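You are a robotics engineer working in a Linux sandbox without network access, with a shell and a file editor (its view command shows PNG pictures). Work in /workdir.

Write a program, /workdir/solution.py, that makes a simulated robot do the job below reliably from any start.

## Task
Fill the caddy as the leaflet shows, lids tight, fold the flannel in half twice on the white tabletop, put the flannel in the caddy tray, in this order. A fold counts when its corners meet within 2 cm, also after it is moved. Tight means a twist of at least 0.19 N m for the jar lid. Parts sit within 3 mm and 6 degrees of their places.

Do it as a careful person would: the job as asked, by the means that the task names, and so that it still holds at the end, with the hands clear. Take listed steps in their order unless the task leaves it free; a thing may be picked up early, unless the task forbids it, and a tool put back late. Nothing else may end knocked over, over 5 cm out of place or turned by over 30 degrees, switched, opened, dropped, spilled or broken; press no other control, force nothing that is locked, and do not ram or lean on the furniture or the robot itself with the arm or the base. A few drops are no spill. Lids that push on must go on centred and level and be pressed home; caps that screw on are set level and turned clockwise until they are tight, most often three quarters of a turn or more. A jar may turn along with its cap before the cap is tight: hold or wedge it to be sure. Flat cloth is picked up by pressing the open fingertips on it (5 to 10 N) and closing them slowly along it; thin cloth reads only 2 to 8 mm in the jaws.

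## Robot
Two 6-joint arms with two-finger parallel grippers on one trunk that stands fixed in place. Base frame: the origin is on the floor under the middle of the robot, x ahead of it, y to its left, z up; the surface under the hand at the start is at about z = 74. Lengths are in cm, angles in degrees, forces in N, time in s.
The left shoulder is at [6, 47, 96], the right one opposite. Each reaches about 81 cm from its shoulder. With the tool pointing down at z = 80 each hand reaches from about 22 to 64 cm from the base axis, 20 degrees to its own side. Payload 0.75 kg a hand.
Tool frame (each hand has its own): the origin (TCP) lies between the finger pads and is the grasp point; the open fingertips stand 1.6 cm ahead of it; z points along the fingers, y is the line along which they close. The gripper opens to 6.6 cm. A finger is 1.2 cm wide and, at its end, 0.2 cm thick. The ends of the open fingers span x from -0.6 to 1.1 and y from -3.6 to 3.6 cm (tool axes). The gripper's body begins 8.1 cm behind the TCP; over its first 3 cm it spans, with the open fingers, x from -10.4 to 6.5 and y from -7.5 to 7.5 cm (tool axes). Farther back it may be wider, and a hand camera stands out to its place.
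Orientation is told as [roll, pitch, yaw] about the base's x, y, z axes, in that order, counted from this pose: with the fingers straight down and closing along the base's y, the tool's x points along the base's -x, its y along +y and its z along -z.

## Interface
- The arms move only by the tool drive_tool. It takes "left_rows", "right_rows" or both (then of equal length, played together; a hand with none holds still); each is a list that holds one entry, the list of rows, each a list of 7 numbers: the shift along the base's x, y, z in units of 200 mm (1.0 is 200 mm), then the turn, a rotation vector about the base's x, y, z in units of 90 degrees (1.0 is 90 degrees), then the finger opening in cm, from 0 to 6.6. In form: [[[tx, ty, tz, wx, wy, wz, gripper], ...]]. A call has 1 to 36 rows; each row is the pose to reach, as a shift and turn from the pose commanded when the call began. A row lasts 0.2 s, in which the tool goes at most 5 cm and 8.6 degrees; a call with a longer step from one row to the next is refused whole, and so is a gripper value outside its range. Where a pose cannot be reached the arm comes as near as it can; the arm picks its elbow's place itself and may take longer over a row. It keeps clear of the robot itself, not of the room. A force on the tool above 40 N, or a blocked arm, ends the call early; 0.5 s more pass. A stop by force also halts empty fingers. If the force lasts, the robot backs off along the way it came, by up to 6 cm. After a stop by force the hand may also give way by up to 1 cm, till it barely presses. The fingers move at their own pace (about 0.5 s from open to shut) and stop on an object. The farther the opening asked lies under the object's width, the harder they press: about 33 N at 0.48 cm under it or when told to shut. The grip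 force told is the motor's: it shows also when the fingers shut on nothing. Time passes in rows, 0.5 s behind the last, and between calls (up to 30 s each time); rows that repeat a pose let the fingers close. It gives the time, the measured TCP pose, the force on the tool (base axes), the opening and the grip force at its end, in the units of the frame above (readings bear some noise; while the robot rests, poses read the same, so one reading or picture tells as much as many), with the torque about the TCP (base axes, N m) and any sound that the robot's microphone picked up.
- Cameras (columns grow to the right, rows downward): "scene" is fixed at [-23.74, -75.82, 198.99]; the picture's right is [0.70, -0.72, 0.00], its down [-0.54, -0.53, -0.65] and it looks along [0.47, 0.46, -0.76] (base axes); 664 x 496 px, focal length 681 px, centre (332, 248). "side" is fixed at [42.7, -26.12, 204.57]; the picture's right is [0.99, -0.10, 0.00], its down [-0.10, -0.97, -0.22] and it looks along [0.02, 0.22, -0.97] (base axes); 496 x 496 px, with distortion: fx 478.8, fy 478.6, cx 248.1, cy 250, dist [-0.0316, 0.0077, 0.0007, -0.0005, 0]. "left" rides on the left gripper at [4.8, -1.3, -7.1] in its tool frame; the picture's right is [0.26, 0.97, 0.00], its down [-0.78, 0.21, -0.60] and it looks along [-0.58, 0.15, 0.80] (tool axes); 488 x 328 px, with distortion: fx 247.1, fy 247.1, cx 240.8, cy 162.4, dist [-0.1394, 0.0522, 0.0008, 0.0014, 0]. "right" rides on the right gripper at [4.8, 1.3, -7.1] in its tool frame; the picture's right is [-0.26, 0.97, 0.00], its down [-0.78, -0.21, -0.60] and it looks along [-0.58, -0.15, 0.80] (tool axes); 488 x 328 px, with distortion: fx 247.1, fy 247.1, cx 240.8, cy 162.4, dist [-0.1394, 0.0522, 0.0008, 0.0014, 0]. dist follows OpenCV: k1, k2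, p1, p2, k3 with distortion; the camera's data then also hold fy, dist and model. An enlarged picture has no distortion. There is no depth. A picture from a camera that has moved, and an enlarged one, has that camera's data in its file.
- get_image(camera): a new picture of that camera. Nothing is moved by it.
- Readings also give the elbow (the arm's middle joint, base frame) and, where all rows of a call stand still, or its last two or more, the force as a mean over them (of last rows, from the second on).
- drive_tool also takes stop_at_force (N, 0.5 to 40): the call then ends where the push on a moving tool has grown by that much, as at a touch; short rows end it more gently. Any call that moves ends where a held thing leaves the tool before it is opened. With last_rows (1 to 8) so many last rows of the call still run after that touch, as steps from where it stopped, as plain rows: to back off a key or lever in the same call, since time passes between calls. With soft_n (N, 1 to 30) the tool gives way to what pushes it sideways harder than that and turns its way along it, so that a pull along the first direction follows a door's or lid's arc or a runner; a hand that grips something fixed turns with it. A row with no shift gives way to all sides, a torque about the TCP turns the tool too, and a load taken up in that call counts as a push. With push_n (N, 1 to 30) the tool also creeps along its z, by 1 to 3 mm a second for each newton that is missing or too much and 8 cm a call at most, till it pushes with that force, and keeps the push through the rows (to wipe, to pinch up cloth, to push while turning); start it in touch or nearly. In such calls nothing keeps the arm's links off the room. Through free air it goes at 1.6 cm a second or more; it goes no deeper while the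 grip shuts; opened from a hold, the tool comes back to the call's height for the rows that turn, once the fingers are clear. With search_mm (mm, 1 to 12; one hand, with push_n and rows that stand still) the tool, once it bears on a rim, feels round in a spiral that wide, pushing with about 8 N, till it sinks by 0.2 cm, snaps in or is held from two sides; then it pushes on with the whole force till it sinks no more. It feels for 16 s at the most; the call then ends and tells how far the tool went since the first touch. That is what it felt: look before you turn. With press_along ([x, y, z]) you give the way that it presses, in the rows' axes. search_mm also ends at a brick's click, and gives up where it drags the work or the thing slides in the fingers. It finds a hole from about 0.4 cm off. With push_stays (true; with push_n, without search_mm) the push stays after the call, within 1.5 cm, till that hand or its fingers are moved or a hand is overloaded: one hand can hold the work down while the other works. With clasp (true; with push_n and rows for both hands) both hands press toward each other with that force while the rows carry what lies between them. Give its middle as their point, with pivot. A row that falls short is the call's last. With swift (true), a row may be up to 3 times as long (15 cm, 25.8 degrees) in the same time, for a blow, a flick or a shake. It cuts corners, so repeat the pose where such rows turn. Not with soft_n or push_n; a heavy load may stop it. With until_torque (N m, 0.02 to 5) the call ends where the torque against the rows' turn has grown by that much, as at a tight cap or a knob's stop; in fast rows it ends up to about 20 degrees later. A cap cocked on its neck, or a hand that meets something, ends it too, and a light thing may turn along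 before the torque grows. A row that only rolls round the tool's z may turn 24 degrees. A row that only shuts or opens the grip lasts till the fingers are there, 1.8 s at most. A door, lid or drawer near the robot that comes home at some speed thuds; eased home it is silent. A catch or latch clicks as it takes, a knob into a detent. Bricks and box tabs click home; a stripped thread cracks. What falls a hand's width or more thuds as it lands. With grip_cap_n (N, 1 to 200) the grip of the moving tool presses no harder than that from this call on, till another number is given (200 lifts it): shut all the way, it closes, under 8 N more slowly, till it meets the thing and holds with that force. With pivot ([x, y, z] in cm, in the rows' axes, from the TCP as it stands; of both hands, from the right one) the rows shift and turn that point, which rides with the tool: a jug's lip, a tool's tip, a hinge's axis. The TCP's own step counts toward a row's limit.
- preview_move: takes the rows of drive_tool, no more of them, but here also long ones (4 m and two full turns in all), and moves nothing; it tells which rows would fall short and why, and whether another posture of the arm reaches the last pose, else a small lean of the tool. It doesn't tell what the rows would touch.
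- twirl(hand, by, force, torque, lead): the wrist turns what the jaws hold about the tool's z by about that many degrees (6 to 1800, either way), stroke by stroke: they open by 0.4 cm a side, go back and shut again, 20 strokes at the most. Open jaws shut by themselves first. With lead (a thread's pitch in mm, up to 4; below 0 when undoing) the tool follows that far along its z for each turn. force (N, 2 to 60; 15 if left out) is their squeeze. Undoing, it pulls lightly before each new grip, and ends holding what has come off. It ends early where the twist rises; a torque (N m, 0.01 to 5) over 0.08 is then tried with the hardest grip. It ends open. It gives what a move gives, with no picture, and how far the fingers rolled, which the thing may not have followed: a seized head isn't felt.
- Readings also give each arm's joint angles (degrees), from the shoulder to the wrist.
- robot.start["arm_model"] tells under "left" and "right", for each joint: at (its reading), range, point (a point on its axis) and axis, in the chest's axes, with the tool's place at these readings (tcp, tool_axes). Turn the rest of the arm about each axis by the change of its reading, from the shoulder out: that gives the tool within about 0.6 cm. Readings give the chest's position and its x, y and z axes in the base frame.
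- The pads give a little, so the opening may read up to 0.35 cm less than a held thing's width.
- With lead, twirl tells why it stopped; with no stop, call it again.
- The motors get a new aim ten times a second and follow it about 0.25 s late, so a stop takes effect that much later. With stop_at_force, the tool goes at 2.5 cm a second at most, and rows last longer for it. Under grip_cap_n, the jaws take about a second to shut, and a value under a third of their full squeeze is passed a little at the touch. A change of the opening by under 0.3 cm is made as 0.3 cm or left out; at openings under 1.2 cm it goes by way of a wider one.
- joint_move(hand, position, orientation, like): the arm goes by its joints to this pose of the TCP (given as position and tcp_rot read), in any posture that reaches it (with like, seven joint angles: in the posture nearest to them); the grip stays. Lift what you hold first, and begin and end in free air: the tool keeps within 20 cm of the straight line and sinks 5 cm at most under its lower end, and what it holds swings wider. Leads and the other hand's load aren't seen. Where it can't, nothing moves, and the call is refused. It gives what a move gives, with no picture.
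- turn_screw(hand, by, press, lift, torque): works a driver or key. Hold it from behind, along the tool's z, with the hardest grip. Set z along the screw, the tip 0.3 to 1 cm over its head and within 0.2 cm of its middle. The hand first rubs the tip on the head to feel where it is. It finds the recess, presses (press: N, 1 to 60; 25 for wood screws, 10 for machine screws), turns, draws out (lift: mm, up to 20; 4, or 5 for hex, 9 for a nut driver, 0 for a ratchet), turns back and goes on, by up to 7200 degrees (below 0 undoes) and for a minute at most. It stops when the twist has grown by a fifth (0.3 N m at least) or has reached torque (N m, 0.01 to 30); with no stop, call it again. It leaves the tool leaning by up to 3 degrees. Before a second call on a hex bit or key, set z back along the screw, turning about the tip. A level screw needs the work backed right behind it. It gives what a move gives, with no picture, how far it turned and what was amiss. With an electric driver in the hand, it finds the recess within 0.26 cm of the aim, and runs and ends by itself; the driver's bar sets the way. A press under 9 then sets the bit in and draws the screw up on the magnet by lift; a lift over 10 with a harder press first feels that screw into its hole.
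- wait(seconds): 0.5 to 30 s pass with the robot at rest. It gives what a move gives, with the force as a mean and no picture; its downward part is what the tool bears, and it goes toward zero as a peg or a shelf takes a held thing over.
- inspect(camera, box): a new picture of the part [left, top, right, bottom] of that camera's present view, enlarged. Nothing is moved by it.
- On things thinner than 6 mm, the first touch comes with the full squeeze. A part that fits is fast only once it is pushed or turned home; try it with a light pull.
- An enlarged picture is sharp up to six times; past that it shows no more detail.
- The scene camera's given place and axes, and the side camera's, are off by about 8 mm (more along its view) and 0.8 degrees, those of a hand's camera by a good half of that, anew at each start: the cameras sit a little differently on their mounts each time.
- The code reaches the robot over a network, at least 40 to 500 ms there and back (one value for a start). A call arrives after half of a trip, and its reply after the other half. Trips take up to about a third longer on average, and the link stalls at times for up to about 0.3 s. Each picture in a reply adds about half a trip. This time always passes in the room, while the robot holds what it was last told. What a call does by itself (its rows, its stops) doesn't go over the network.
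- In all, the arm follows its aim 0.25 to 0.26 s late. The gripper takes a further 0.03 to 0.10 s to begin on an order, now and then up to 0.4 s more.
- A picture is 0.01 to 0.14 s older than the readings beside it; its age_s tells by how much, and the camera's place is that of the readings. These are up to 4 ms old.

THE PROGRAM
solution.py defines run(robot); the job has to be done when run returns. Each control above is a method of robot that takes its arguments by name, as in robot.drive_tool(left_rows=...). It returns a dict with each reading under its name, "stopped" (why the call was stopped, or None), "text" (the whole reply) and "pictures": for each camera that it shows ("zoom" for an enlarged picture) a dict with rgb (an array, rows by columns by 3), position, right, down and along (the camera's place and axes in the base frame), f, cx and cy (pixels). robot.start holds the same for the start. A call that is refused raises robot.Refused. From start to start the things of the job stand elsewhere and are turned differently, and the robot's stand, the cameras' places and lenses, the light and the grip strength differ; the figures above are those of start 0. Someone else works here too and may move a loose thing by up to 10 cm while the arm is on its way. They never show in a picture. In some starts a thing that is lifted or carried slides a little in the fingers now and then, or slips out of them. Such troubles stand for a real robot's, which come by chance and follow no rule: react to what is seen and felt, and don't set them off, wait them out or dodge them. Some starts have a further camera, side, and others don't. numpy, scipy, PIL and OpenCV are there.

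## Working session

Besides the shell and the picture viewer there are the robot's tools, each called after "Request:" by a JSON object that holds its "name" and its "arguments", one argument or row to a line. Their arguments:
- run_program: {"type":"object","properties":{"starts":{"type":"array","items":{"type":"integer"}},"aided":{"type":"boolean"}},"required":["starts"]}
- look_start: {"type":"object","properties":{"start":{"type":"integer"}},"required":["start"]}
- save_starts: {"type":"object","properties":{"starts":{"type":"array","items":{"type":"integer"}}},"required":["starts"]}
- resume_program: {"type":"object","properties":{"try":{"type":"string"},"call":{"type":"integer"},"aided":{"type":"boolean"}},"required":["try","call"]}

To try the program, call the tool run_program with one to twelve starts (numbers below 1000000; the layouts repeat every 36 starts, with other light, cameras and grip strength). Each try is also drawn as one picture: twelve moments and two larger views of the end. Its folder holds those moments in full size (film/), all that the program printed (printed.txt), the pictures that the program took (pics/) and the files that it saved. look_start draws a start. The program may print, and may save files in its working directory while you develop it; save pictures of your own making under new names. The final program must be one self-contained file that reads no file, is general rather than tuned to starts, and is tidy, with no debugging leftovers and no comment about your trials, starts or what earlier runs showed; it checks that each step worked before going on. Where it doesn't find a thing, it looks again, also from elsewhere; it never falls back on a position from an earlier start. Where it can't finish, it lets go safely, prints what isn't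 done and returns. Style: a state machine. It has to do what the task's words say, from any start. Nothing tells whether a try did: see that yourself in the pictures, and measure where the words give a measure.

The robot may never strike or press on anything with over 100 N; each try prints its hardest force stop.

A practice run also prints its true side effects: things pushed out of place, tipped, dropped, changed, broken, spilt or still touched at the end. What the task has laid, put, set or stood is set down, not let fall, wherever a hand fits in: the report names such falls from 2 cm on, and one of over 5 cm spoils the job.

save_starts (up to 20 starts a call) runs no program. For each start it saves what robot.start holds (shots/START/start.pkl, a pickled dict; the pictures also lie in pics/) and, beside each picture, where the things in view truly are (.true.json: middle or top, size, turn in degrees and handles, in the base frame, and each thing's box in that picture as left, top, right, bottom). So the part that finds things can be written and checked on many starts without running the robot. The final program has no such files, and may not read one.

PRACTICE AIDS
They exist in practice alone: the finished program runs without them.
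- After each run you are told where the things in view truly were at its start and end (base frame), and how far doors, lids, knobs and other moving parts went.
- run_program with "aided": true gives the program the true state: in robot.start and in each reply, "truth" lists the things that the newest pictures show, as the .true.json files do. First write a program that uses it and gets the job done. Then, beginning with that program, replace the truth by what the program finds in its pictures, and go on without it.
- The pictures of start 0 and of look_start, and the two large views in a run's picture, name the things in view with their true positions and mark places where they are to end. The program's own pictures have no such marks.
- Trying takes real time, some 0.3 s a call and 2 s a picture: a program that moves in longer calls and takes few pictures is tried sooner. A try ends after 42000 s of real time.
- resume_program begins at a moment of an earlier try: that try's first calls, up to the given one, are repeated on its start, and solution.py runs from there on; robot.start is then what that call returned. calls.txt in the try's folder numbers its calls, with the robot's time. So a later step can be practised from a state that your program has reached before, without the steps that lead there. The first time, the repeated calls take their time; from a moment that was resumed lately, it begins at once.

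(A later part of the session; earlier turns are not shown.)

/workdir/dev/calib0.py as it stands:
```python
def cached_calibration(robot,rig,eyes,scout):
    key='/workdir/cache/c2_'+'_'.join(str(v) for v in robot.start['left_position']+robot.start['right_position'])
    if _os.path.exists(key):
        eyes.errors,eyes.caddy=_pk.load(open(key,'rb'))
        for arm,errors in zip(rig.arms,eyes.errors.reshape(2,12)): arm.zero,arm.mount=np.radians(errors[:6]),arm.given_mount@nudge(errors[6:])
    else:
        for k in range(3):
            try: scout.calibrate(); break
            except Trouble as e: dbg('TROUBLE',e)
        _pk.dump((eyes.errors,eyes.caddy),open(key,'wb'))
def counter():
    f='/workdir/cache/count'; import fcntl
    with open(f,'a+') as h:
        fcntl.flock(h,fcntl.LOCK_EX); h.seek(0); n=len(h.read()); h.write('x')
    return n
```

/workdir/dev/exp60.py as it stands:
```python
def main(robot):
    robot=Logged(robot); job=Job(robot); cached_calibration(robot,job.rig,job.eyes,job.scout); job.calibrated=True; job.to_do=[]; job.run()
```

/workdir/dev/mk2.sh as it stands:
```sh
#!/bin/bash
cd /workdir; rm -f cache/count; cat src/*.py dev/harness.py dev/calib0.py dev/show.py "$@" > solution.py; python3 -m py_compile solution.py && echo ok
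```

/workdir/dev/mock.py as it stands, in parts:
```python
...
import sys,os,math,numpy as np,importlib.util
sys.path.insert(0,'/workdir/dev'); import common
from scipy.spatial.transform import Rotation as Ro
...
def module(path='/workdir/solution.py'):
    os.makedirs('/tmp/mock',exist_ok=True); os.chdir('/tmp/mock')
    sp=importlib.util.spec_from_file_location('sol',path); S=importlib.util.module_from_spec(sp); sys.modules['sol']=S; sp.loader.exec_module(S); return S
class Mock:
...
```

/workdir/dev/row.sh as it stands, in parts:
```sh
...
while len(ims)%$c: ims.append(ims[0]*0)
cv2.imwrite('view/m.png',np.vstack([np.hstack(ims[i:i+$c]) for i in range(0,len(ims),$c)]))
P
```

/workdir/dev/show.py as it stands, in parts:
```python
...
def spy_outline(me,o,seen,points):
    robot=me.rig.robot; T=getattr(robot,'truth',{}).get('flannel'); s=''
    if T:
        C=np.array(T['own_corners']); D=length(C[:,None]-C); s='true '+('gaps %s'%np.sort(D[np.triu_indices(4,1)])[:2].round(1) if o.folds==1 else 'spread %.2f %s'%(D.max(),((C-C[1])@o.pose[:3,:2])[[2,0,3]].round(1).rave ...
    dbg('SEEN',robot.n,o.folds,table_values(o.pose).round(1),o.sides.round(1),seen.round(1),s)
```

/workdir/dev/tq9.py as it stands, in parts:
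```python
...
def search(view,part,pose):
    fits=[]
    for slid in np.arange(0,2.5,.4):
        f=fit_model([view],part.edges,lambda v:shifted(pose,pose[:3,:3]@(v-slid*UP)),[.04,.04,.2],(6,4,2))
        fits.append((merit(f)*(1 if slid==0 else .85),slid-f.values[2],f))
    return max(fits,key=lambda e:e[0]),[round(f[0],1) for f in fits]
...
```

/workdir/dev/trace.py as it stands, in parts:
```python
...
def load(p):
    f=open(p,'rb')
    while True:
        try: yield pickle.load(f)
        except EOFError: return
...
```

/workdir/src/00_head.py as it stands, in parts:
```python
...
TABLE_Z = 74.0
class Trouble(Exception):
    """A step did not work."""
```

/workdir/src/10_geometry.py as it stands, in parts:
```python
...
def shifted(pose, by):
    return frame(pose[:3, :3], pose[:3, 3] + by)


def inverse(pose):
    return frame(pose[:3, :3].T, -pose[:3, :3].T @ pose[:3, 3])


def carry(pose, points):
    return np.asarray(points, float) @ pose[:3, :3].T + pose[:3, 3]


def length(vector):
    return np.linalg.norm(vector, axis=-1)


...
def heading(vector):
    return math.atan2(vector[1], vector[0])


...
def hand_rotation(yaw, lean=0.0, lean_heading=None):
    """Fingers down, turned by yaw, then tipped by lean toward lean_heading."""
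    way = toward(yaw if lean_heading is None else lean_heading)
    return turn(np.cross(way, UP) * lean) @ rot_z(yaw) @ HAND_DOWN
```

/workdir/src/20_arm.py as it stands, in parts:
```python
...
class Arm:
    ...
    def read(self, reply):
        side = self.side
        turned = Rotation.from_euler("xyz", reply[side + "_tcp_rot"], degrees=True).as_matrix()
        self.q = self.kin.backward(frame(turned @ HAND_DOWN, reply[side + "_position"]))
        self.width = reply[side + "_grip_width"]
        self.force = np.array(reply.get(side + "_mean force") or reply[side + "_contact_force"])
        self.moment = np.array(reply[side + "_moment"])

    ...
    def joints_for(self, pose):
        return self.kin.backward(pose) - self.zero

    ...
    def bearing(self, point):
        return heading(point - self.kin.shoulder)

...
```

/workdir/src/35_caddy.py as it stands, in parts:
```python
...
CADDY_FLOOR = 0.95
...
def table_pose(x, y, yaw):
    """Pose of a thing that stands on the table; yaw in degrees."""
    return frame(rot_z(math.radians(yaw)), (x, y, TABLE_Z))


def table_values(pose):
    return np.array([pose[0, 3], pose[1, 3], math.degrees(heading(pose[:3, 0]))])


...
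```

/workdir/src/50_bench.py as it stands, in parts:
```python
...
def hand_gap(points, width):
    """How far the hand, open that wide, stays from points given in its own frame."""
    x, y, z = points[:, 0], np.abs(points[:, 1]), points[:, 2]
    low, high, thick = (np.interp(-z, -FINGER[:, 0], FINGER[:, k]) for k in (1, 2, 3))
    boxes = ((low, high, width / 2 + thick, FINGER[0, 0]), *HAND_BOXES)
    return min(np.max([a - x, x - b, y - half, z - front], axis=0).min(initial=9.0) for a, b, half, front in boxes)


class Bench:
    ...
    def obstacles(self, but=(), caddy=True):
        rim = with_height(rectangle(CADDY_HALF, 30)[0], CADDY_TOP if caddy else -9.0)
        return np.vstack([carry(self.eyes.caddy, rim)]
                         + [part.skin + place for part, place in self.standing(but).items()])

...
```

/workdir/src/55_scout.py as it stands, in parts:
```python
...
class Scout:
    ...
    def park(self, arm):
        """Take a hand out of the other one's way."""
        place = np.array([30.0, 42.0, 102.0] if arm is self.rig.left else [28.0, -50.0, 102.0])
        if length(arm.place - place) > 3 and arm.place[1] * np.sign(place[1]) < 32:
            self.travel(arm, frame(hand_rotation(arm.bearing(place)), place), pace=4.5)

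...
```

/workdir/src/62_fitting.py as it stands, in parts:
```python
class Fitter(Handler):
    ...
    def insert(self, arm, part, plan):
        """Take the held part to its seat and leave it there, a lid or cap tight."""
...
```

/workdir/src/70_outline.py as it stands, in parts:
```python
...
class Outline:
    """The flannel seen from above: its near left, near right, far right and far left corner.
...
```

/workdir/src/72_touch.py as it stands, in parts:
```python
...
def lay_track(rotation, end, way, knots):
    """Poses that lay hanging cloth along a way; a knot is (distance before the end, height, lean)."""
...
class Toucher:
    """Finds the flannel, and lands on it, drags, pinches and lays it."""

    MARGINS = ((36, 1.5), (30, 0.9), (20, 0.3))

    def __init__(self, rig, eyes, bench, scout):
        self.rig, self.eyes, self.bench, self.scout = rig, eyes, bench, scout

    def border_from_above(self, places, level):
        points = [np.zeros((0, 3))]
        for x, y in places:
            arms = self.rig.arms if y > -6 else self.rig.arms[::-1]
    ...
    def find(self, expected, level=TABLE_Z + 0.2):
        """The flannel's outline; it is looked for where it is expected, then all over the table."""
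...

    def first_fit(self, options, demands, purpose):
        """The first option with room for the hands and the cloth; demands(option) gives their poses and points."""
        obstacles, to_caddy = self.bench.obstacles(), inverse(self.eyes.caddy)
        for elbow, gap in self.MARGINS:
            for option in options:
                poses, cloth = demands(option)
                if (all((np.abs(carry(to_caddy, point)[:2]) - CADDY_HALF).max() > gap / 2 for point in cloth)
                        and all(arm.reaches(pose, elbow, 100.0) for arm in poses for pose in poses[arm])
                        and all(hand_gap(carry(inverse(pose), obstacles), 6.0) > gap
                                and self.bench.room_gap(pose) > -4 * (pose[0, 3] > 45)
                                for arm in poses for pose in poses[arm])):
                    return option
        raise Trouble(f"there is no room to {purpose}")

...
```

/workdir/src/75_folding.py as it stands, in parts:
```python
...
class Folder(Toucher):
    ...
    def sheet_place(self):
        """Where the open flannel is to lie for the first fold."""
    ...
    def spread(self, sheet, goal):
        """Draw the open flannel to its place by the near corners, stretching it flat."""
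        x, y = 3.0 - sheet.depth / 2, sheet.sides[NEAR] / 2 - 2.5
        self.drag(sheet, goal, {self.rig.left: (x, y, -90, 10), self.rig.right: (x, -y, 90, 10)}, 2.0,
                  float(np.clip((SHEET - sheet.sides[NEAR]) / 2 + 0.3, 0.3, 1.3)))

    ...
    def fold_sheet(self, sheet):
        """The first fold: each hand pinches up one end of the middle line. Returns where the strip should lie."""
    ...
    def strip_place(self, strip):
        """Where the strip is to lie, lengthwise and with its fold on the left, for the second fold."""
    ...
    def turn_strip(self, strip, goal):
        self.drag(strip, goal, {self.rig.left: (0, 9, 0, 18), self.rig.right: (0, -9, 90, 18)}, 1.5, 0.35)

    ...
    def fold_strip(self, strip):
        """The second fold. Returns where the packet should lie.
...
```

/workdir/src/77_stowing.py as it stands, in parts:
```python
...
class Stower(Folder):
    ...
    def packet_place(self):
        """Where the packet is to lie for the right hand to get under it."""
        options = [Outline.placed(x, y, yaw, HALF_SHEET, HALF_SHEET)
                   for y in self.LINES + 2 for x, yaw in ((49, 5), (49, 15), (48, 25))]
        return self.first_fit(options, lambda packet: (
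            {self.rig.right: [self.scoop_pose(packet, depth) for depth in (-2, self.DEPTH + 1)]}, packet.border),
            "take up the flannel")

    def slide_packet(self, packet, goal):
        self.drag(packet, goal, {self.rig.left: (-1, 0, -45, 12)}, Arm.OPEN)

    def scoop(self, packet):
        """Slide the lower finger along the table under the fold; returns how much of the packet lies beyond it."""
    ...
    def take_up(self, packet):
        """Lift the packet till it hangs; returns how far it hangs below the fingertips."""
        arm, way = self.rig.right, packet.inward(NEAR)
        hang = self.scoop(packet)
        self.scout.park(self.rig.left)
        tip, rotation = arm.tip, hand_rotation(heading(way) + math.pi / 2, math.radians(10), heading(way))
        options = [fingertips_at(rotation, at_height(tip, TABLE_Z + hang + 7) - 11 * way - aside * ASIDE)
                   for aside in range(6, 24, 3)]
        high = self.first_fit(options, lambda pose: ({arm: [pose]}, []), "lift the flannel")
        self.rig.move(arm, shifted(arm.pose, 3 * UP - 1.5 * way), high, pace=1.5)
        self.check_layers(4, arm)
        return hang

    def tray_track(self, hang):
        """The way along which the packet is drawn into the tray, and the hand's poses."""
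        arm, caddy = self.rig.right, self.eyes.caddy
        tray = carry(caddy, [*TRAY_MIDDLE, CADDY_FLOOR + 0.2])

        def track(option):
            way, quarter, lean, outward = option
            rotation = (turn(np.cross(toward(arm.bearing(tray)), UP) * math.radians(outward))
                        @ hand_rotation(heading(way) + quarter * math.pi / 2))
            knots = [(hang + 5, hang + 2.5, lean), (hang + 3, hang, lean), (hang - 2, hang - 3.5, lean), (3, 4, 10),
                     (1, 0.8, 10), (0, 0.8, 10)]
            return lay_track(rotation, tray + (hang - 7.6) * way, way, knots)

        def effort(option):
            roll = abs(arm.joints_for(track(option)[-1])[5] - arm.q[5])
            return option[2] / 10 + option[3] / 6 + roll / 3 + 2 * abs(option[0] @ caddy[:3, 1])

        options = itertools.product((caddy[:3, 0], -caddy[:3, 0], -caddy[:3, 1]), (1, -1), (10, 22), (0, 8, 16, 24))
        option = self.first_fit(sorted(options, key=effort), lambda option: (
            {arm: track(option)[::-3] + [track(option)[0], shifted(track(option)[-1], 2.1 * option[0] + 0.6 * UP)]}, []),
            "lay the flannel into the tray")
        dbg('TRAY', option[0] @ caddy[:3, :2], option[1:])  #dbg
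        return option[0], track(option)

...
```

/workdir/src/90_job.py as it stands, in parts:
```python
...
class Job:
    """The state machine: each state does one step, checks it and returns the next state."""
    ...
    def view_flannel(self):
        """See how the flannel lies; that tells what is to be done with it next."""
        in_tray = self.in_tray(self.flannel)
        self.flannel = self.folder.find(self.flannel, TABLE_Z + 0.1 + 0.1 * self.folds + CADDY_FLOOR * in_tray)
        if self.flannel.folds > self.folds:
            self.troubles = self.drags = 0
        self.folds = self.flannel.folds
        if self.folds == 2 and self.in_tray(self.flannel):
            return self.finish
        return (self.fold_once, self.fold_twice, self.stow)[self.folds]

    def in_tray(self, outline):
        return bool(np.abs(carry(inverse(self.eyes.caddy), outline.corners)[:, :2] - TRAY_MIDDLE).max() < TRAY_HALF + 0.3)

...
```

```bash
cd /workdir; python3 - <<'E'
s=open('/workdir/src/90_job.py').read()
s=s.replace('''        in_tray = self.in_tray(self.flannel)
        self.flannel = self.folder.find(self.flannel, TABLE_Z + 0.1 + 0.1 * self.folds + CADDY_FLOOR * in_tray)
        if self.flannel.folds > self.folds:
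            self.troubles = self.drags = 0
        self.folds = self.flannel.folds
''','''        expected = self.flannel
        level = TABLE_Z + 0.1 + 0.1 * expected.folds + CADDY_FLOOR * self.in_tray(expected)
        self.flannel = self.folder.find(expected, level)
        if self.flannel.folds < expected.folds or self.in_tray(expected) > self.in_tray(self.flannel):
            raise Trouble("the flannel does not lie as it was laid")
        if self.flannel.folds > self.folds:
            self.troubles = self.drags = 0
        self.folds = self.flannel.folds
''',1)
open('/workdir/src/90_job.py','w').write(s)
E
dev/mk2.sh dev/exp60.py; cat > dev/tq12.py <<'E'
import sys,json,glob; sys.path.insert(0,'/workdir/dev')
from mock import *
import numpy as np, math
S=module(); out=[]
S.dbg=lambda *a: out.append(a) if a[0] in('LAY2','TRAY','DRAG') else None
def truth(n):
    f=(glob.glob(f'/workdir/shots/{n}/*scene*.true.json')+glob.glob(f'/workdir/shots/{n}/*/*scene*.true.json'))[0]; return {t['name']:t for t in json.load(open(f))['things']}
for n in map(int,sys.argv[1:]) if len(sys.argv)>1 else range(36):
    m=Mock(S); J=S.Job(m); T=truth(n); c=T['caddy']; J.eyes.caddy=S.table_pose(*c['centre'][:2],c['yaw']); J.bench.seated=list(S.PARTS); F=J.folder; out.clear(); s='%2d cad %4.0f %4.0f %4.0f |'%(n,*c['centre'][:2],c['yaw'])
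    F.check_layers=lambda *a:None; F.look_down=lambda arm,o,side:o; J.scout.caddy_view=lambda *a:None
    try:
        fl=T['flannel']; C=np.array(fl['own_corners']); C[:,2]=74.1; a=F.sheet_place(); s+=' A %.0f %.0f'%tuple(a.middle[:2]); F.spread(S.Outline(C),a); st=F.fold_sheet(a)
        b=F.strip_place(st); s+=' B %.1f'%b.middle[1]; F.turn_strip(st,b); p=F.fold_strip(b); g=F.packet_place(); s+=' P %s'%S.table_values(g.pose).round(); F.slide_packet(p,g); h=F.take_up(g); F.tray_track(h)
    except S.Trouble as e: s+=' !! '+str(e)
    for a in out:
        if a[0]=='DRAG': s+=' '+''.join(str(o[:2+(o[2]<1)]).replace(' ','') for o in a[3] if o!=(0,0,1.0))+';'
        if a[0]=='LAY2': s+=' up %.0f lay %s'%(a[2],np.array(a[3]))
        if a[0]=='TRAY': s+=' T %s %s'%(a[1].round(),a[2])
    print(s)
E
time python3 dev/tq12.py 2>&1 | grep -v '^ *$' | tail -50 | cut -c1-170
```

```text
ok
HANDS 0.6 (array([39.4, 10.6, 85.5]), array([39.7,  2.4, 84.1]))
HANDS 0.0 (array([48. ,  3.1, 81.7]), array([38.9,  1.3, 87.2]))
HANDS 0.0 (array([48. ,  3.1, 81.7]), array([43.7,  2.7, 76.3]))
HANDS 0.0 (array([48. ,  3.1, 81.7]), array([46.7,  3. , 76.7]))
HANDS 0.0 (array([48. ,  3.1, 81.7]), array([45.3,  3.1, 78.2]))
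29 cad   39  -26  -85 | A 42 5 B 6.5 P [49.  3.  5.] (45,0); ; up 6 lay [28.  6.] ; T [-1.  0.] (-1, 10, 8)
HANDS 0.6 (array([39.4, 11.3, 85.5]), array([39.7,  3.1, 84.1]))
REACH right [47.7  2.7 92.5] [ 53.  53.  33. -10.  72. 143.]
HANDS 0.0 (array([48. ,  3.1, 81.7]), array([38.9,  1.3, 87.2]))
HANDS 0.0 (array([48. ,  3.1, 81.7]), array([43.7,  2.7, 76.3]))
HANDS 0.0 (array([48. ,  3.1, 81.7]), array([46.7,  3. , 76.7]))
HANDS 0.0 (array([48. ,  3.1, 81.7]), array([45.3,  3.1, 78.2]))
30 cad   48  -29 -111 | A 42 6 B 7.5 P [49.  3.  5.] (0,0,0.65); ; up 6 lay [28.  7.] ; T [-1.  0.] (-1, 10, 8)
HANDS 0.5 (array([39.4, 11.9, 85.1]), array([39.8,  3.9, 83.6]))
REACH right [47.2  2.7 92.5] [ 53.  53.  34.  -9.  73. 143.]
REACH right [47.7  2.7 92.6] [ 53.  54.  33. -10.  72. 143.]
HANDS 0.0 (array([48. ,  3.1, 81.7]), array([38.9,  1.3, 87.2]))
HANDS 0.0 (array([48. ,  3.1, 81.7]), array([43.7,  2.7, 76.3]))
HANDS 0.0 (array([48. ,  3.1, 81.7]), array([46.7,  3. , 76.7]))
HANDS 0.0 (array([48. ,  3.1, 81.7]), array([45.3,  3.1, 78.2]))
31 cad   42  -26   78 | A 42 4 B 8.5 P [49.  3.  5.] ; ; up 7 lay [28.  7.] ; T [ 0. -1.] (1, 10, 8)
HANDS 0.4 (array([39.4, 12.7, 84.3]), array([39.8,  4.7, 82.7]))
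REACH right [47.2  2.7 92.6] [ 53.  53.  34.  -9.  73. 143.]
REACH right [47.7  2.7 92.6] [ 53.  54.  33. -10.  72. 143.]
HANDS 0.0 (array([48. ,  3.1, 81.7]), array([38.9,  1.3, 87.2]))
HANDS 0.0 (array([48. ,  3.1, 81.7]), array([43.7,  2.7, 76.3]))
HANDS 0.0 (array([48. ,  3.1, 81.7]), array([46.7,  3. , 76.7]))
HANDS 0.0 (array([48. ,  3.1, 81.7]), array([45.3,  3.1, 78.2]))
32 cad   39  -28   10 | A 42 4 B 9.5 P [49.  3.  5.] ; (45,0); up 6 lay [28.  7.] ; T [1. 0.] (1, 10, 16)
HANDS 0.0 (array([48. ,  3.1, 81.6]), array([38.9,  1.3, 87.2]))
HANDS 0.0 (array([48. ,  3.1, 81.6]), array([43.7,  2.7, 76.3]))
HANDS 0.0 (array([48. ,  3.1, 81.6]), array([46.7,  3. , 76.7]))
HANDS 0.0 (array([48. ,  3.1, 81.6]), array([45.3,  3.1, 78.2]))
33 cad   47  -31   70 | A 42 1 B 4.5 P [49.  3.  5.] ; ; up 4 lay [30.  4.] ; T [ 0. -1.] (1, 10, 8)
HANDS 0.4 (array([39.4, 13.7, 83.6]), array([39.8,  5.8, 81.9]))
REACH right [47.2  2.7 92.6] [ 53.  53.  33.  -9.  73. 143.]
REACH right [47.7  2.7 92.6] [ 53.  54.  33. -10.  72. 143.]
HANDS 0.0 (array([48. ,  3.1, 81.7]), array([38.9,  1.3, 87.2]))
HANDS 0.0 (array([48. ,  3.1, 81.7]), array([43.7,  2.7, 76.3]))
HANDS 0.0 (array([48. ,  3.1, 81.7]), array([46.7,  3. , 76.7]))
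HANDS 0.0 (array([48. ,  3.1, 81.7]), array([45.3,  3.1, 78.2]))
34 cad   38  -30  176 | A 42 7 B 10.5 P [49.  3.  5.] (0,0,0.65); (45,0); up 7 lay [28.  7.] ; T [-1.  0.] (1, 10, 16)
HANDS 0.4 (array([39.4, 13.7, 83.6]), array([39.8,  5.8, 81.9]))
REACH right [47.2  2.7 92.6] [ 53.  53.  33.  -9.  73. 143.]
REACH right [47.7  2.7 92.6] [ 53.  54.  33. -10.  72. 143.]
HANDS 0.0 (array([48. ,  3.1, 81.7]), array([38.9,  1.3, 87.2]))
HANDS 0.0 (array([48. ,  3.1, 81.7]), array([43.7,  2.7, 76.3]))
HANDS 0.0 (array([48. ,  3.1, 81.7]), array([46.7,  3. , 76.7]))
HANDS 0.0 (array([48. ,  3.1, 81.7]), array([45.3,  3.1, 78.2]))
35 cad   44  -25 -101 | A 42 9 B 10.5 P [49.  3.  5.] (-90,0,0.65); (45,0); up 7 lay [28.  7.] ; T [-1. -0.] (-1, 10, 8)
real	0m35.987s
user	0m35.807s
sys	0m0.216s
```

```bash
cd /workdir; python3 - <<'E'
s=open('/workdir/src/77_stowing.py').read()
s=s.replace('''        hang = self.scoop(packet)
        self.scout.park(self.rig.left)
''','''        self.scout.park(self.rig.left)
        hang = self.scoop(packet)
''',1)
open('/workdir/src/77_stowing.py','w').write(s)
E
dev/mk2.sh dev/exp60.py; python3 dev/tq12.py > /tmp/o.txt 2>&1; grep ' cad ' /tmp/o.txt | cut -c1-130 | sed 's/  */ /g'; grep HANDS /tmp/o.txt | awk '{print $2}' | sort | uniq -c | tr '\n' ' '; grep REACH /tmp/o.txt | sed 's/[][]/ /g' | awk '{print $2,$8}' | sort | uniq -c | tr '\n' ' ' | sed 's/  */ /g'
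```

```text
ok
 0 cad 44 -29 -68 | A 42 2 B 4.5 P [49. 3. 5.] ; ; up 4 lay [30. 4.] ; T [ 1. -0.] (1, 10, 0)
 1 cad 44 -30 -100 | A 42 3 B 4.5 P [49. 3. 5.] ; ; up 4 lay [30. 4.] ; T [-1. 0.] (-1, 10, 8)
 2 cad 49 -27 -7 | A 40 5 B 9.5 P [49. 3. 5.] ; (45,0); up 6 lay [28. 7.] ; T [1. 0.] (1, 10, 24)
 3 cad 42 -29 -23 | A 42 5 B 9.5 P [49. 3. 5.] ; (45,0); up 6 lay [28. 7.] ; T [ 1. -0.] (1, 10, 8)
 4 cad 45 -30 -108 | A 42 5 B 5.5 P [49. 3. 5.] ; ; up 5 lay [30. 5.] ; T [-1. 0.] (-1, 10, 8)
 5 cad 43 -23 -103 | A 42 11 B 12.5 P [49. 3. 5.] (0,0,0.65); (45,0); up 6 lay [28. 7.] ; T [-1. 0.] (-1, 10, 8)
 6 cad 42 -29 -158 | A 42 8 B 9.5 P [49. 3. 5.] (0,0,0.65); (0,10); up 6 lay [28. 7.] ; T [-1. -0.] (-1, 10, 16)
 7 cad 45 -29 -8 | A 40 4 B 8.5 P [49. 3. 5.] ; ; up 7 lay [28. 7.] ; T [ 1. -0.] (1, 10, 24)
 8 cad 41 -26 -78 | A 42 4 B 6.5 P [49. 3. 5.] ; ; up 6 lay [28. 6.] ; T [-1. -0.] (-1, 10, 8)
 9 cad 43 -30 68 | A 42 2 B 5.5 P [49. 3. 5.] ; ; up 5 lay [30. 5.] ; T [-0. -1.] (1, 10, 8)
10 cad 39 -30 -14 | A 42 4 B 7.5 P [49. 3. 5.] ; ; up 6 lay [28. 7.] ; T [1. 0.] (1, 10, 8)
11 cad 45 -30 -87 | A 42 1 B 2.5 P [49. 3. 5.] ; ; up 2 lay [30. 2.] ; T [-1. -0.] (-1, 10, 8)
12 cad 37 -28 7 | A 42 5 B 9.5 P [49. 3. 5.] ; (45,0); up 6 lay [28. 7.] ; T [ 1. -0.] (1, 10, 24)
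13 cad 46 -26 95 | A 40 1 B 5.5 P [49. 3. 5.] ; ; up 5 lay [30. 5.] ; T [ 0. -1.] (1, 10, 8)
14 cad 40 -24 174 | A 40 13 B 16.5 P [49. 3. 5.] (0,0,0.65); (45,20,0.65); up 6 lay [28. 7.] ; T [-1. 0.] (1, 10, 24)
15 cad 41 -27 94 | A 42 1 B 4.5 P [49. 3. 5.] ; ; up 4 lay [30. 4.] ; T [ 0. -1.] (1, 10, 8)
16 cad 51 -32 -94 | A 42 1 B 1.5 P [49. 3. 5.] ; ; up 1 lay [30. 1.] ; T [-1. -0.] (-1, 10, 8)
17 cad 46 -31 -77 | A 42 1 B 1.5 P [49. 3. 5.] ; ; up 1 lay [30. 1.] ; T [1. 0.] (1, 10, 0)
18 cad 44 -30 -67 | A 42 1 B 3.5 P [49. 3. 5.] ; ; up 3 lay [30. 3.] ; T [ 1. -0.] (1, 10, 0)
19 cad 43 -27 72 | A 42 5 B 8.5 P [49. 3. 5.] ; ; up 7 lay [28. 7.] ; T [-0. -1.] (1, 10, 8)
20 cad 38 -33 -70 | A 42 1 B 2.5 P [49. 3. 5.] ; ; up 2 lay [30. 2.] ; T [1. 0.] (1, 10, 0)
21 cad 40 -30 15 | A 42 4 B 8.5 P [49. 3. 5.] ; ; up 7 lay [28. 7.] ; T [1. 0.] (1, 10, 16)
22 cad 40 -27 110 | A 40 4 B 9.5 P [49. 3. 5.] ; (45,0); up 6 lay [28. 7.] ; T [-0. -1.] (1, 10, 8)
23 cad 40 -25 -88 | A 42 7 B 8.5 P [49. 3. 5.] (45,0); ; up 7 lay [28. 7.] ; T [-1. -0.] (-1, 10, 8)
24 cad 41 -18 -94 | A 40 14 B 15.5 P [49. 3. 5.] (-90,0,0.65); (45,10); up 6 lay [28. 7.] ; T [-1. -0.] (-1, 10, 8)
25 cad 42 -32 -66 | A 42 1 B 3.5 P [49. 3. 5.] ; ; up 3 lay [30. 3.] ; T [1. 0.] (1, 10, 0)
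26 cad 47 -30 -90 | A 42 2 B 3.5 P [49. 3. 5.] ; ; up 3 lay [30. 3.] ; T [-1. 0.] (-1, 10, 8)
27 cad 35 -31 180 | A 42 6 B 8.5 P [49. 3. 5.] (0,0,0.65); ; up 7 lay [28. 7.] ; T [-1. 0.] (1, 10, 16)
28 cad 46 -28 -111 | A 42 7 B 8.5 P [49. 3. 5.] (0,0,0.65); ; up 7 lay [28. 7.] ; T [-1. 0.] (-1, 10, 8)
29 cad 39 -26 -85 | A 42 5 B 6.5 P [49. 3. 5.] (45,0); ; up 6 lay [28. 6.] ; T [-1. 0.] (-1, 10, 8)
30 cad 48 -29 -111 | A 42 6 B 7.5 P [49. 3. 5.] (0,0,0.65); ; up 6 lay [28. 7.] ; T [-1. 0.] (-1, 10, 8)
31 cad 42 -26 78 | A 42 4 B 8.5 P [49. 3. 5.] ; ; up 7 lay [28. 7.] ; T [ 0. -1.] (1, 10, 8)
32 cad 39 -28 10 | A 42 4 B 9.5 P [49. 3. 5.] ; (45,0); up 6 lay [28. 7.] ; T [1. 0.] (1, 10, 16)
33 cad 47 -31 70 | A 42 1 B 4.5 P [49. 3. 5.] ; ; up 4 lay [30. 4.] ; T [ 0. -1.] (1, 10, 8)
34 cad 38 -30 176 | A 42 7 B 10.5 P [49. 3. 5.] (0,0,0.65); (45,0); up 7 lay [28. 7.] ; T [-1. 0.] (1, 10, 16)
35 cad 44 -25 -101 | A 42 9 B 10.5 P [49. 3. 5.] (-90,0,0.65); (45,0); up 7 lay [28. 7.] ; T [-1. -0.] (-1, 10, 8)
      6 0.4      12 0.5       4 0.6       3 0.7  3 right 31. 4 right 32. 23 right 33. 13 right 34. 
```

```bash
cd /workdir; cat > dev/tq13.py <<'E'
exec(open('/workdir/dev/tq12.py').read().split('for n in')[0])
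rad=math.radians
for n in (1,2,7,12,13,14,21,27,33):
    m=Mock(S); J=S.Job(m); T=truth(n); c=T['caddy']; cad=J.eyes.caddy=S.table_pose(*c['centre'][:2],c['yaw']); J.bench.seated=list(S.PARTS); A=J.rig.right; ob=J.bench.obstacles(); hang=10.85
    tray=S.carry(cad,[0,4.6,1.15]); s='%2d d%.0f b%.0f'%(n,S.length((tray-A.kin.shoulder)[:2]),math.degrees(A.bearing(tray)))
    for nm,way in (('+x',cad[:3,0]),('-x',-cad[:3,0]),('-y',-cad[:3,1])):
        for qu in (1,-1):
            lean=10; tr=S.lay_track(S.hand_rotation(S.heading(way)+qu*math.pi/2),tray+(hang-7.6)*way,way,[(hang+5,hang+2.5,lean),(hang+3,hang,lean),(hang-2,hang-3.5,lean),(3,4,10),(1,.8,10),(0,.8,10)]); tr.append(S.shifted(tr[-1],2.1*way+.6*S.UP))
            q=np.degrees([A.joints_for(p) for p in tr]); g=[S.hand_gap(S.carry(S.inverse(p),ob),6) for p in tr]
            s+=' |%s e%2.0f r%4.0f g%.1f'%(nm if qu>0 else '',q[:,2].min(),q[-1,5],min(g))
    print(s)
E
python3 dev/tq13.py
```

```text
 1 d45 b21 |+x e73 r  10 g0.9 | e73 r-170 g0.9 |-x e79 r-136 g0.9 | e79 r  44 g0.9 |-y e62 r 137 g0.4 | e62 r -43 g0.4
 2 d50 b29 |+x e48 r -60 g0.9 | e48 r 120 g0.9 |-x e38 r 141 g0.9 | e38 r -39 g0.9 |-y e50 r  18 g0.4 | e50 r-162 g0.4
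 7 d46 b30 |+x e67 r -60 g0.9 | e67 r 120 g0.9 |-x e61 r 145 g0.9 | e61 r -35 g0.9 |-y e67 r  17 g0.4 | e67 r-163 g0.4
12 d39 b38 |+x e90 r -68 g0.9 | e90 r 112 g0.9 |-x e85 r 142 g0.9 | e85 r -38 g0.9 |-y e93 r   4 g0.4 | e93 r-176 g0.4
13 d41 b31 |+x e94 r-138 g0.9 | e94 r  42 g0.9 |-x e89 r   1 g0.9 | e89 r-179 g0.9 |-y e83 r -71 g0.4 | e83 r 109 g0.4
14 d38 b29 |+x e88 r 149 g0.9 | e88 r -31 g0.9 |-x e93 r -64 g0.9 | e93 r 116 g0.9 |-y e98 r-130 g0.4 | e98 r  50 g0.4
21 d39 b34 |+x e87 r -76 g0.9 | e87 r 104 g0.9 |-x e81 r 123 g0.9 | e81 r -57 g0.9 |-y e95 r  -6 g0.4 | e95 r 174 g0.4
27 d31 b21 |+x e103 r 134 g0.9 | e103 r -46 g0.9 |-x e109 r -76 g0.9 | e109 r 104 g0.9 |-y e119 r-137 g0.4 | e119 r  43 g0.4
33 d41 b26 |+x e88 r-123 g0.9 | e88 r  57 g0.9 |-x e82 r  22 g0.9 | e82 r-158 g0.9 |-y e88 r -56 g0.4 | e88 r 124 g0.4
```

```bash
cd /workdir; python3 - <<'E'
s=open('/workdir/src/72_touch.py').read()
s=s.replace("((36, 1.5), (30, 0.9), (20, 0.3))","((36, 1.5), (30, 0.8), (20, 0.3))").replace("def first_fit(self, options, demands, purpose):","def first_fit(self, options, demands, purpose, margins=MARGINS):").replace("in self.MARGINS:","in margins:")
open('/workdir/src/72_touch.py','w').write(s)
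s=open('/workdir/src/77_stowing.py').read()
s=s.replace('''"lay the flannel into the tray")''','''"lay the flannel into the tray", self.MARGINS[1:])''')
open('/workdir/src/77_stowing.py','w').write(s)
E
dev/mk2.sh dev/exp60.py; python3 dev/tq12.py > /tmp/o.txt 2>&1; grep ' cad ' /tmp/o.txt | sed 's/.*; T//' | sed 's/-0\./0./g; s/ //g' | sort | uniq -c | tr '\n' ' '; cat > dev/cs.sh <<'E'
#!/bin/bash
# cloth summary of a run
cd /workdir; for d in runs/$1_*; do echo "== ${d#runs/}"; grep -E "${2:-SEEN|PINCH|BITE|SCOOP|TROUBLE|CRASH|Error}" $d/debug.txt | sed 's/  */ /g; s/\[ /[/g' | cut -c1-${3:-150}; tail -1 $d/printed.txt; done
E
chmod +x dev/cs.sh
```

```text
ok
      6 [-1.0.](-1,10,0)       8 [-1.0.](1,10,0)       3 [1.0.](-1,10,0)      19 [1.0.](1,10,0) 
```

Request:
{"name": "run_program", "arguments": {
  "starts": [33,105,141],
  "aided": true
}}

```text
start 33: the program ran to its end; ended at 265 s after 170 calls; force stops 0; side effects: none; picture: runs/079_start33/film.png
truly, at the start (base frame, cm): caddy middle [46.9, -31.0, 75.5], turned 70.0 degrees; soaking jar middle [32.6, 28.0, 76.8], turned -9.0 degrees; ring sieve middle [32.9, 40.0, 76.3], turned 20.0 degrees; silver wash bottle middle [48.6, 54.4, 78.5], turned 135.0 degrees; eye loupe middle [44.2, 34.2, 76.2], turned -122.0 degrees; ring brush middle [26.3, 32.2, 78.5], turned -59.0 degrees; jar lid middle [54.0, 41.6, 74.7], turned 42.0 degrees; bottle cap middle [50.0, 23.3, 75.0], turned -127.0 degrees; flannel middle [47.0, 6.3, 74.2], its own corners [[30.8, 19.1, 74.1], [33.7, -9.3, 74.3], [63.2, -6.6, 74.1], [60.5, 21.9, 74.1]], 97% lying open; white tabletop top [56.2, 7.5, 74.0], turned -90.0 degrees; caddy tray top [42.6, -29.5, 74.8], turned 70.0 degrees
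truly, at the end (base frame, cm): caddy middle [46.9, -31.0, 75.5], turned 70.0 degrees; soaking jar middle [32.6, 28.0, 76.8], turned -9.0 degrees; ring sieve middle [32.9, 40.0, 76.3], turned 20.0 degrees; silver wash bottle middle [48.6, 54.4, 78.5], turned 135.0 degrees; eye loupe middle [44.2, 34.2, 76.2], turned -122.0 degrees; ring brush middle [26.3, 32.2, 78.5], turned -59.0 degrees; jar lid middle [54.0, 41.6, 74.7], turned 42.0 degrees; bottle cap middle [50.0, 23.3, 75.0], turned -127.0 degrees; flannel middle [40.7, 5.3, 74.6], its own corners [[49.8, -0.5, 74.1], [28.4, 1.4, 74.1], [28.8, 1.0, 74.2], [50.2, -0.8, 74.2]], 33% lying open; white tabletop top [56.2, 7.5, 74.0], turned -90.0 degrees; caddy tray top [42.6, -29.5, 74.8], turned 70.0 degrees
fold_twice: the fingers do not hold the flannel as meant
view_flannel: the flannel's outline is not in sight
view_flannel: the flannel's outline is not in sight
view_flannel: the flannel's outline is not in sight
not done:

start 105: the program ran to its end; ended at 268 s after 106 calls; force stops 0; side effects: none; picture: runs/079_start105/film.png
truly, at the start (base frame, cm): caddy middle [46.9, -31.1, 75.5], turned 70.0 degrees; soaking jar middle [32.6, 27.9, 76.8], turned -9.0 degrees; ring sieve middle [32.9, 40.0, 76.3], turned 20.0 degrees; silver wash bottle middle [48.6, 54.3, 78.5], turned 135.0 degrees; eye loupe middle [44.2, 34.2, 76.2], turned -122.0 degrees; ring brush middle [26.3, 32.2, 78.5], turned -59.0 degrees; jar lid middle [54.0, 41.6, 74.7], turned 42.0 degrees; bottle cap middle [50.0, 23.3, 75.0], turned -127.0 degrees; flannel middle [47.0, 6.3, 74.2], its own corners [[30.8, 19.1, 74.1], [33.6, -9.3, 74.3], [63.2, -6.6, 74.1], [60.5, 21.9, 74.1]], 97% lying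 open; white tabletop top [56.2, 7.5, 74.0], turned -90.0 degrees; caddy tray top [42.6, -29.5, 74.8], turned 70.0 degrees
truly, at the end (base frame, cm): caddy middle [46.9, -31.1, 75.5], turned 70.0 degrees; soaking jar middle [32.6, 27.9, 76.8], turned -9.0 degrees; ring sieve middle [32.9, 40.0, 76.3], turned 20.0 degrees; silver wash bottle middle [48.6, 54.3, 78.5], turned 135.0 degrees; eye loupe middle [44.2, 34.2, 76.2], turned -122.0 degrees; ring brush middle [26.3, 32.2, 78.5], turned -59.0 degrees; jar lid middle [54.0, 41.6, 74.7], turned 42.0 degrees; bottle cap middle [50.0, 23.3, 75.0], turned -127.0 degrees; flannel middle [42.6, -29.0, 75.2], its own corners [[33.8, -34.1, 75.1], [33.8, -33.8, 75.0], [33.6, -32.3, 74.9], [33.5, -33.8, 75.2]], 26% lying open; white tabletop top [56.2, 7.5, 74.0], turned -90.0 degrees; caddy tray top [42.6, -29.5, 74.8], turned 70.0 degrees
done

start 141: the program ran to its end; ended at 282 s after 107 calls; force stops 0; side effects: none; picture: runs/079_start141/film.png
truly, at the start (base frame, cm): caddy middle [46.9, -31.1, 75.5], turned 70.0 degrees; soaking jar middle [32.6, 27.9, 76.8], turned -9.0 degrees; ring sieve middle [32.9, 40.0, 76.3], turned 20.0 degrees; silver wash bottle middle [48.6, 54.3, 78.5], turned 135.0 degrees; eye loupe middle [44.2, 34.2, 76.2], turned -122.0 degrees; ring brush middle [26.3, 32.2, 78.5], turned -59.0 degrees; jar lid middle [54.0, 41.6, 74.7], turned 42.0 degrees; bottle cap middle [50.0, 23.3, 75.0], turned -127.0 degrees; flannel middle [47.0, 6.3, 74.2], its own corners [[30.8, 19.1, 74.1], [33.6, -9.3, 74.3], [63.2, -6.6, 74.1], [60.5, 21.9, 74.1]], 97% lying open; white tabletop top [56.2, 7.5, 74.0], turned -90.0 degrees; caddy tray top [42.6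, -29.5, 74.8], turned 70.0 degrees
truly, at the end (base frame, cm): caddy middle [46.9, -31.1, 75.5], turned 70.0 degrees; soaking jar middle [32.6, 27.9, 76.8], turned -9.0 degrees; ring sieve middle [32.9, 40.0, 76.3], turned 20.0 degrees; silver wash bottle middle [48.6, 54.3, 78.5], turned 135.0 degrees; eye loupe middle [44.2, 34.2, 76.2], turned -122.0 degrees; ring brush middle [26.3, 32.2, 78.5], turned -59.0 degrees; jar lid middle [54.0, 41.6, 74.7], turned 42.0 degrees; bottle cap middle [50.0, 23.3, 75.0], turned -127.0 degrees; flannel middle [42.4, -28.9, 75.2], its own corners [[33.3, -34.9, 74.9], [33.2, -30.4, 75.1], [33.3, -29.4, 74.9], [33.2, -35.0, 75.1]], 30% lying open; white tabletop top [56.2, 7.5, 74.0], turned -90.0 degrees; caddy tray top [42.6, -29.5, 74.8], turned 70.0 degrees
done
```

```bash
cd /workdir; dev/cs.sh 079
```

```text
== 079_start105
SEEN 5 0 [47.5 6.2 5.2] [28.2 29.7 28.7 30.1] [1. 0.8 1. 1. ] true 
SEEN 20 0 [39.5 1.4 1.6] [30. 29.5 29.9 29.7] [1. 1. 0.9 1. ] true 
PINCH1 0.2 0.2
SEEN 39 1 [33.9 1.2 0.9] [30.2 14.7 29.9 14.9] [1. 0.7 0.9 1. ] true gaps [0.6 0.6]
SEEN 54 1 [39.7 4.7 -90.8] [30. 15. 30.2 14.9] [1. 1. 1. 0.5] true gaps [0.5 0.6]
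PINCH2 0.39
BITE 0.39 0.39
SEEN 78 2 [34.9 3.1 -1.1] [14.7 14.9 15.3 15.2] [1. 1. 1. 1.] true spread 1.48 [-1.3 -0.7 0. -0.2 -0.2 -0.6]
SEEN 89 2 [48.2 2.6 3.5] [14.9 14.9 15.2 15.1] [1. 1. 1. 1.] true spread 1.53 [-1.3 -0.7 -0. -0.2 -0.2 -0.6]
SCOOP -0.2 0.31
SEEN 106 2 [42.7 -28.8 -109.2] [14.3 15.4 15.3 15. ] [1. 1. 1. 1.] true spread 1.82 [-1.4 -0.7 0.3 0.1 0.1 -0.3]
done
== 079_start141
SEEN 5 0 [47.5 6.4 5.3] [28.3 29.6 28.7 30.2] [1. 0.8 1. 1. ] true 
SEEN 20 0 [39.8 1.3 1. ] [30. 29.9 30. 29.5] [1. 1. 0.7 1. ] true 
PINCH1 0.22 0.22
SEEN 39 1 [34.3 1.4 0.8] [30.4 15. 29.9 14.8] [1. 0.6 0.8 1. ] true gaps [0.2 0.4]
SEEN 52 1 [40.1 4.7 -89.2] [30.1 14.9 30.1 15.1] [1. 1. 0.9 0.4] true gaps [0.2 0.4]
SEEN 56 1 [40.1 4.7 -89.3] [30.2 14.9 30.1 15.1] [1. 1. 0.9 0.6] true gaps [0.2 0.4]
PINCH2 0.48
BITE 0.46 0.33
SEEN 81 2 [34.8 3. -4.1] [13.9 17.8 20.6 14.5] [0.9 0.7 0.8 1. ] true spread 7.35 [-0.9 -0.4 4.6 3.9 4.9 4.2]
SEEN 90 2 [48.4 2.6 4.9] [13.9 17.6 20.6 14.6] [0.9 0.7 0.8 1. ] true spread 7.29 [-0.8 -0.3 4.7 4. 5. 4.1]
SCOOP -0.12 0.33
SEEN 107 2 [42. -29.2 -113.3] [14.3 16.8 17.5 16.3] [1. 0.8 0.9 1. ] true spread 5.60 [-1. -0.3 4.1 1.9 4.2 1.8]
done
== 079_start33
SEEN 5 0 [47.5 6.2 5.2] [28.3 29.6 28.7 30.2] [1. 0.8 1. 1. ] true 
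SEEN 18 0 [39.7 1.5 0.6] [30. 29.6 30. 29.8] [1. 1. 0.9 1. ] true 
PINCH1 0.21 0.2
SEEN 37 1 [34.3 1.4 0.5] [30.3 14.8 30. 14.9] [1. 0.6 0.9 1. ] true gaps [0.5 0.5]
SEEN 52 1 [39.9 4.7 -89.8] [30.3 15.1 30.1 15. ] [1. 1. 1. 0.6] true gaps [0.5 0.7]
PINCH2 0.31
BITE 0.31 0.8
TROUBLE 70 fold_twice the fingers do not hold the flannel as meant [(array([40.34, 7.55, 81.84]), 0.31), (array([39.67, 0.07, 76.11]), 0.8)]
SEEN 84 2 [41. 5.9 -105.8] [18.8 16.1 21.1 17.3] [0.2 0.9 0.8 0.3] true spread 21.91 [0.3 0.5 -4. 21.1 -3.8 21.6]
SEEN 88 2 [40.9 5.9 -105.4] [18.8 15.8 21.2 17.7] [0.2 1. 0.8 0.2] true spread 21.91 [0.3 0.5 -3.9 21.1 -3.7 21.6]
SEEN 102 2 [40.8 5.5 -104.8] [18.6 14.5 21.3 19.2] [0.6 1. 0.8 0.2] true spread 21.91 [0.3 0.5 -3.6 21.2 -3.4 21.6]
SEEN 107 2 [40.9 5.9 -105.4] [18.7 16. 21.2 17.5] [0.2 0.9 0.8 0.2] true spread 21.91 [0.3 0.5 -3.9 21.1 -3.7 21.6]
TROUBLE 107 view_flannel the flannel's outline is not in sight [(array([37.85, 9.04, 101.6 ]), 6.01), (array([27.83, -49.88, 102.44]), 6.01)]
SEEN 114 2 [41. 5.9 -105.9] [18.9 16.1 21.1 17.4] [0.2 0.9 0.8 0.3] true spread 21.91 [0.3 0.5 -4. 21.1 -3.9 21.6]
SEEN 118 2 [40.9 5.8 -105.4] [18.8 15.8 21.2 17.7] [0.2 1. 0.8 0.2] true spread 21.91 [0.3 0.5 -3.9 21.1 -3.7 21.6]
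SEEN 132 2 [40.7 5.5 -103. ] [18.1 14.4 21.7 19.4] [0.6 1. 0.8 0.3] true spread 21.91 [0.3 0.5 -2.9 21.3 -2.7 21.7]
SEEN 137 2 [40.9 5.8 -105.4] [18.7 16. 21.1 17.7] [0.2 0.9 0.8 0.2] true spread 21.91 [0.3 0.5 -3.8 21.1 -3.7 21.6]
TROUBLE 137 view_flannel the flannel's outline is not in sight [(array([37.47, 8.95, 101.55]), 6.01), (array([28.17, -50.43, 102.45]), 6.01)]
SEEN 144 2 [40.9 5.9 -105.1] [18.6 15.9 21.2 17.4] [0.2 0.9 0.8 0.3] true spread 21.91 [0.3 0.5 -3.8 21.2 -3.6 21.6]
SEEN 148 2 [40.9 5.9 -105. ] [18.5 16.1 21.3 17.7] [0.2 0.9 0.8 0.2] true spread 21.91 [0.3 0.5 -3.7 21.2 -3.5 21.6]
SEEN 162 2 [40.6 5.4 -99.9] [16.9 14.2 22.4 19.8] [0.8 1. 0.8 0.3] true spread 21.91 [0.3 0.5 -1.8 21.4 -1.6 21.9]
SEEN 167 2 [40.9 5.9 -105.5] [18.7 16.2 21.1 17.6] [0.2 0.9 0.8 0.2] true spread 21.91 [0.3 0.5 -3.9 21.1 -3.7 21.6]
TROUBLE 167 view_flannel the flannel's outline is not in sight [(array([37.01, 8.75, 101.73]), 6.01), (array([27.96, -50.01, 102.04]), 6.01)]
not done: 
```

```bash
cd /workdir; grep -h -E 'DOWN|LAY2' runs/079_start141/debug.txt | tail -3; ls runs/079_start141/pics | grep png | tr '\n' ' '; ls runs/079_start33/pics | grep png | sed -n 12,22p | tr '\n' ' '; python3 - <<'E'
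import cv2,numpy as np,glob
def g(d,p): return cv2.resize(cv2.imread(sorted(glob.glob(f'runs/{d}/pics/{p}*.png'))[0]),(488,328))
import re
a=sorted(glob.glob('runs/079_start141/pics/*.png')); b=sorted(glob.glob('runs/079_start33/pics/*.png'))
n=lambda f:int(re.search(r'/(\d+)_',f.split('pics')[1]).group(1))
print([n(f) for f in a])
E
```

```text
DOWN left [0.62 1.   0.   0.44] [0.26 0.46 0.48 0.67]
DOWN right [0.19 1.   0.75 0.56] [0.92 0.14 0.5  0.83]
LAY2 [39.94  4.   74.  ] 4.0 (30.0, np.float64(4.0)) 8.46 -0.63
000_left.png 000_right.png 000_scene.png 000_side.png 003_left.png 006_left.png 024_left.png 027_left.png 030_left.png 031_right.png 053_left.png 068_left.png 071_left.png 073_left.png 075_left.png 078_left.png 079_right.png 107_left.png 117_left.png 129_right.png 138_right.png 065_left.png 068_left.png 070_left.png 071_right.png 092_left.png 093_right.png 094_scene.png 104_left.png 107_left.png 109_left.png 111_left.png [0, 0, 0, 0, 3, 6, 24, 27, 30, 31, 53, 68, 71, 73, 75, 78, 79, 107, 117, 129, 138]
```

```bash
cd /workdir; cat > dev/pm.sh <<'E'
#!/bin/bash
# usage: pm.sh height cols file...   (files relative to runs/)
cd /workdir; h=$1; c=$2; shift 2; python3 - <<P
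import glob,cv2,numpy as np
ims=[]
for n in "$*".split():
    for f in sorted(glob.glob('runs/'+n)):
        im=cv2.imread(f); H=$h; W=H*7//5; s=min(H/im.shape[0],W/im.shape[1]); im=cv2.resize(im,None,fx=s,fy=s,interpolation=cv2.INTER_AREA); o=np.zeros((H,W,3),np.uint8); o[:im.shape[0],:im.shape[1]]=im[:H,:W]
        cv2.putText(o,f.split('start')[1].replace('pics/','')[:-4],(3,14),0,.5,(0,200,255),1); ims.append(o)
while len(ims)%$c: ims.append(ims[0]*0)
cv2.imwrite('view/m.png',np.vstack([np.hstack(ims[i:i+$c]) for i in range(0,len(ims),$c)]))
P
E
chmod +x dev/pm.sh; dev/pm.sh 300 2 079_start141/pics/107_left.png 079_start141/pics/138_right.png 079_start33/pics/092_left.png 079_start33/pics/093_right.png
```

```text
(no output)
```

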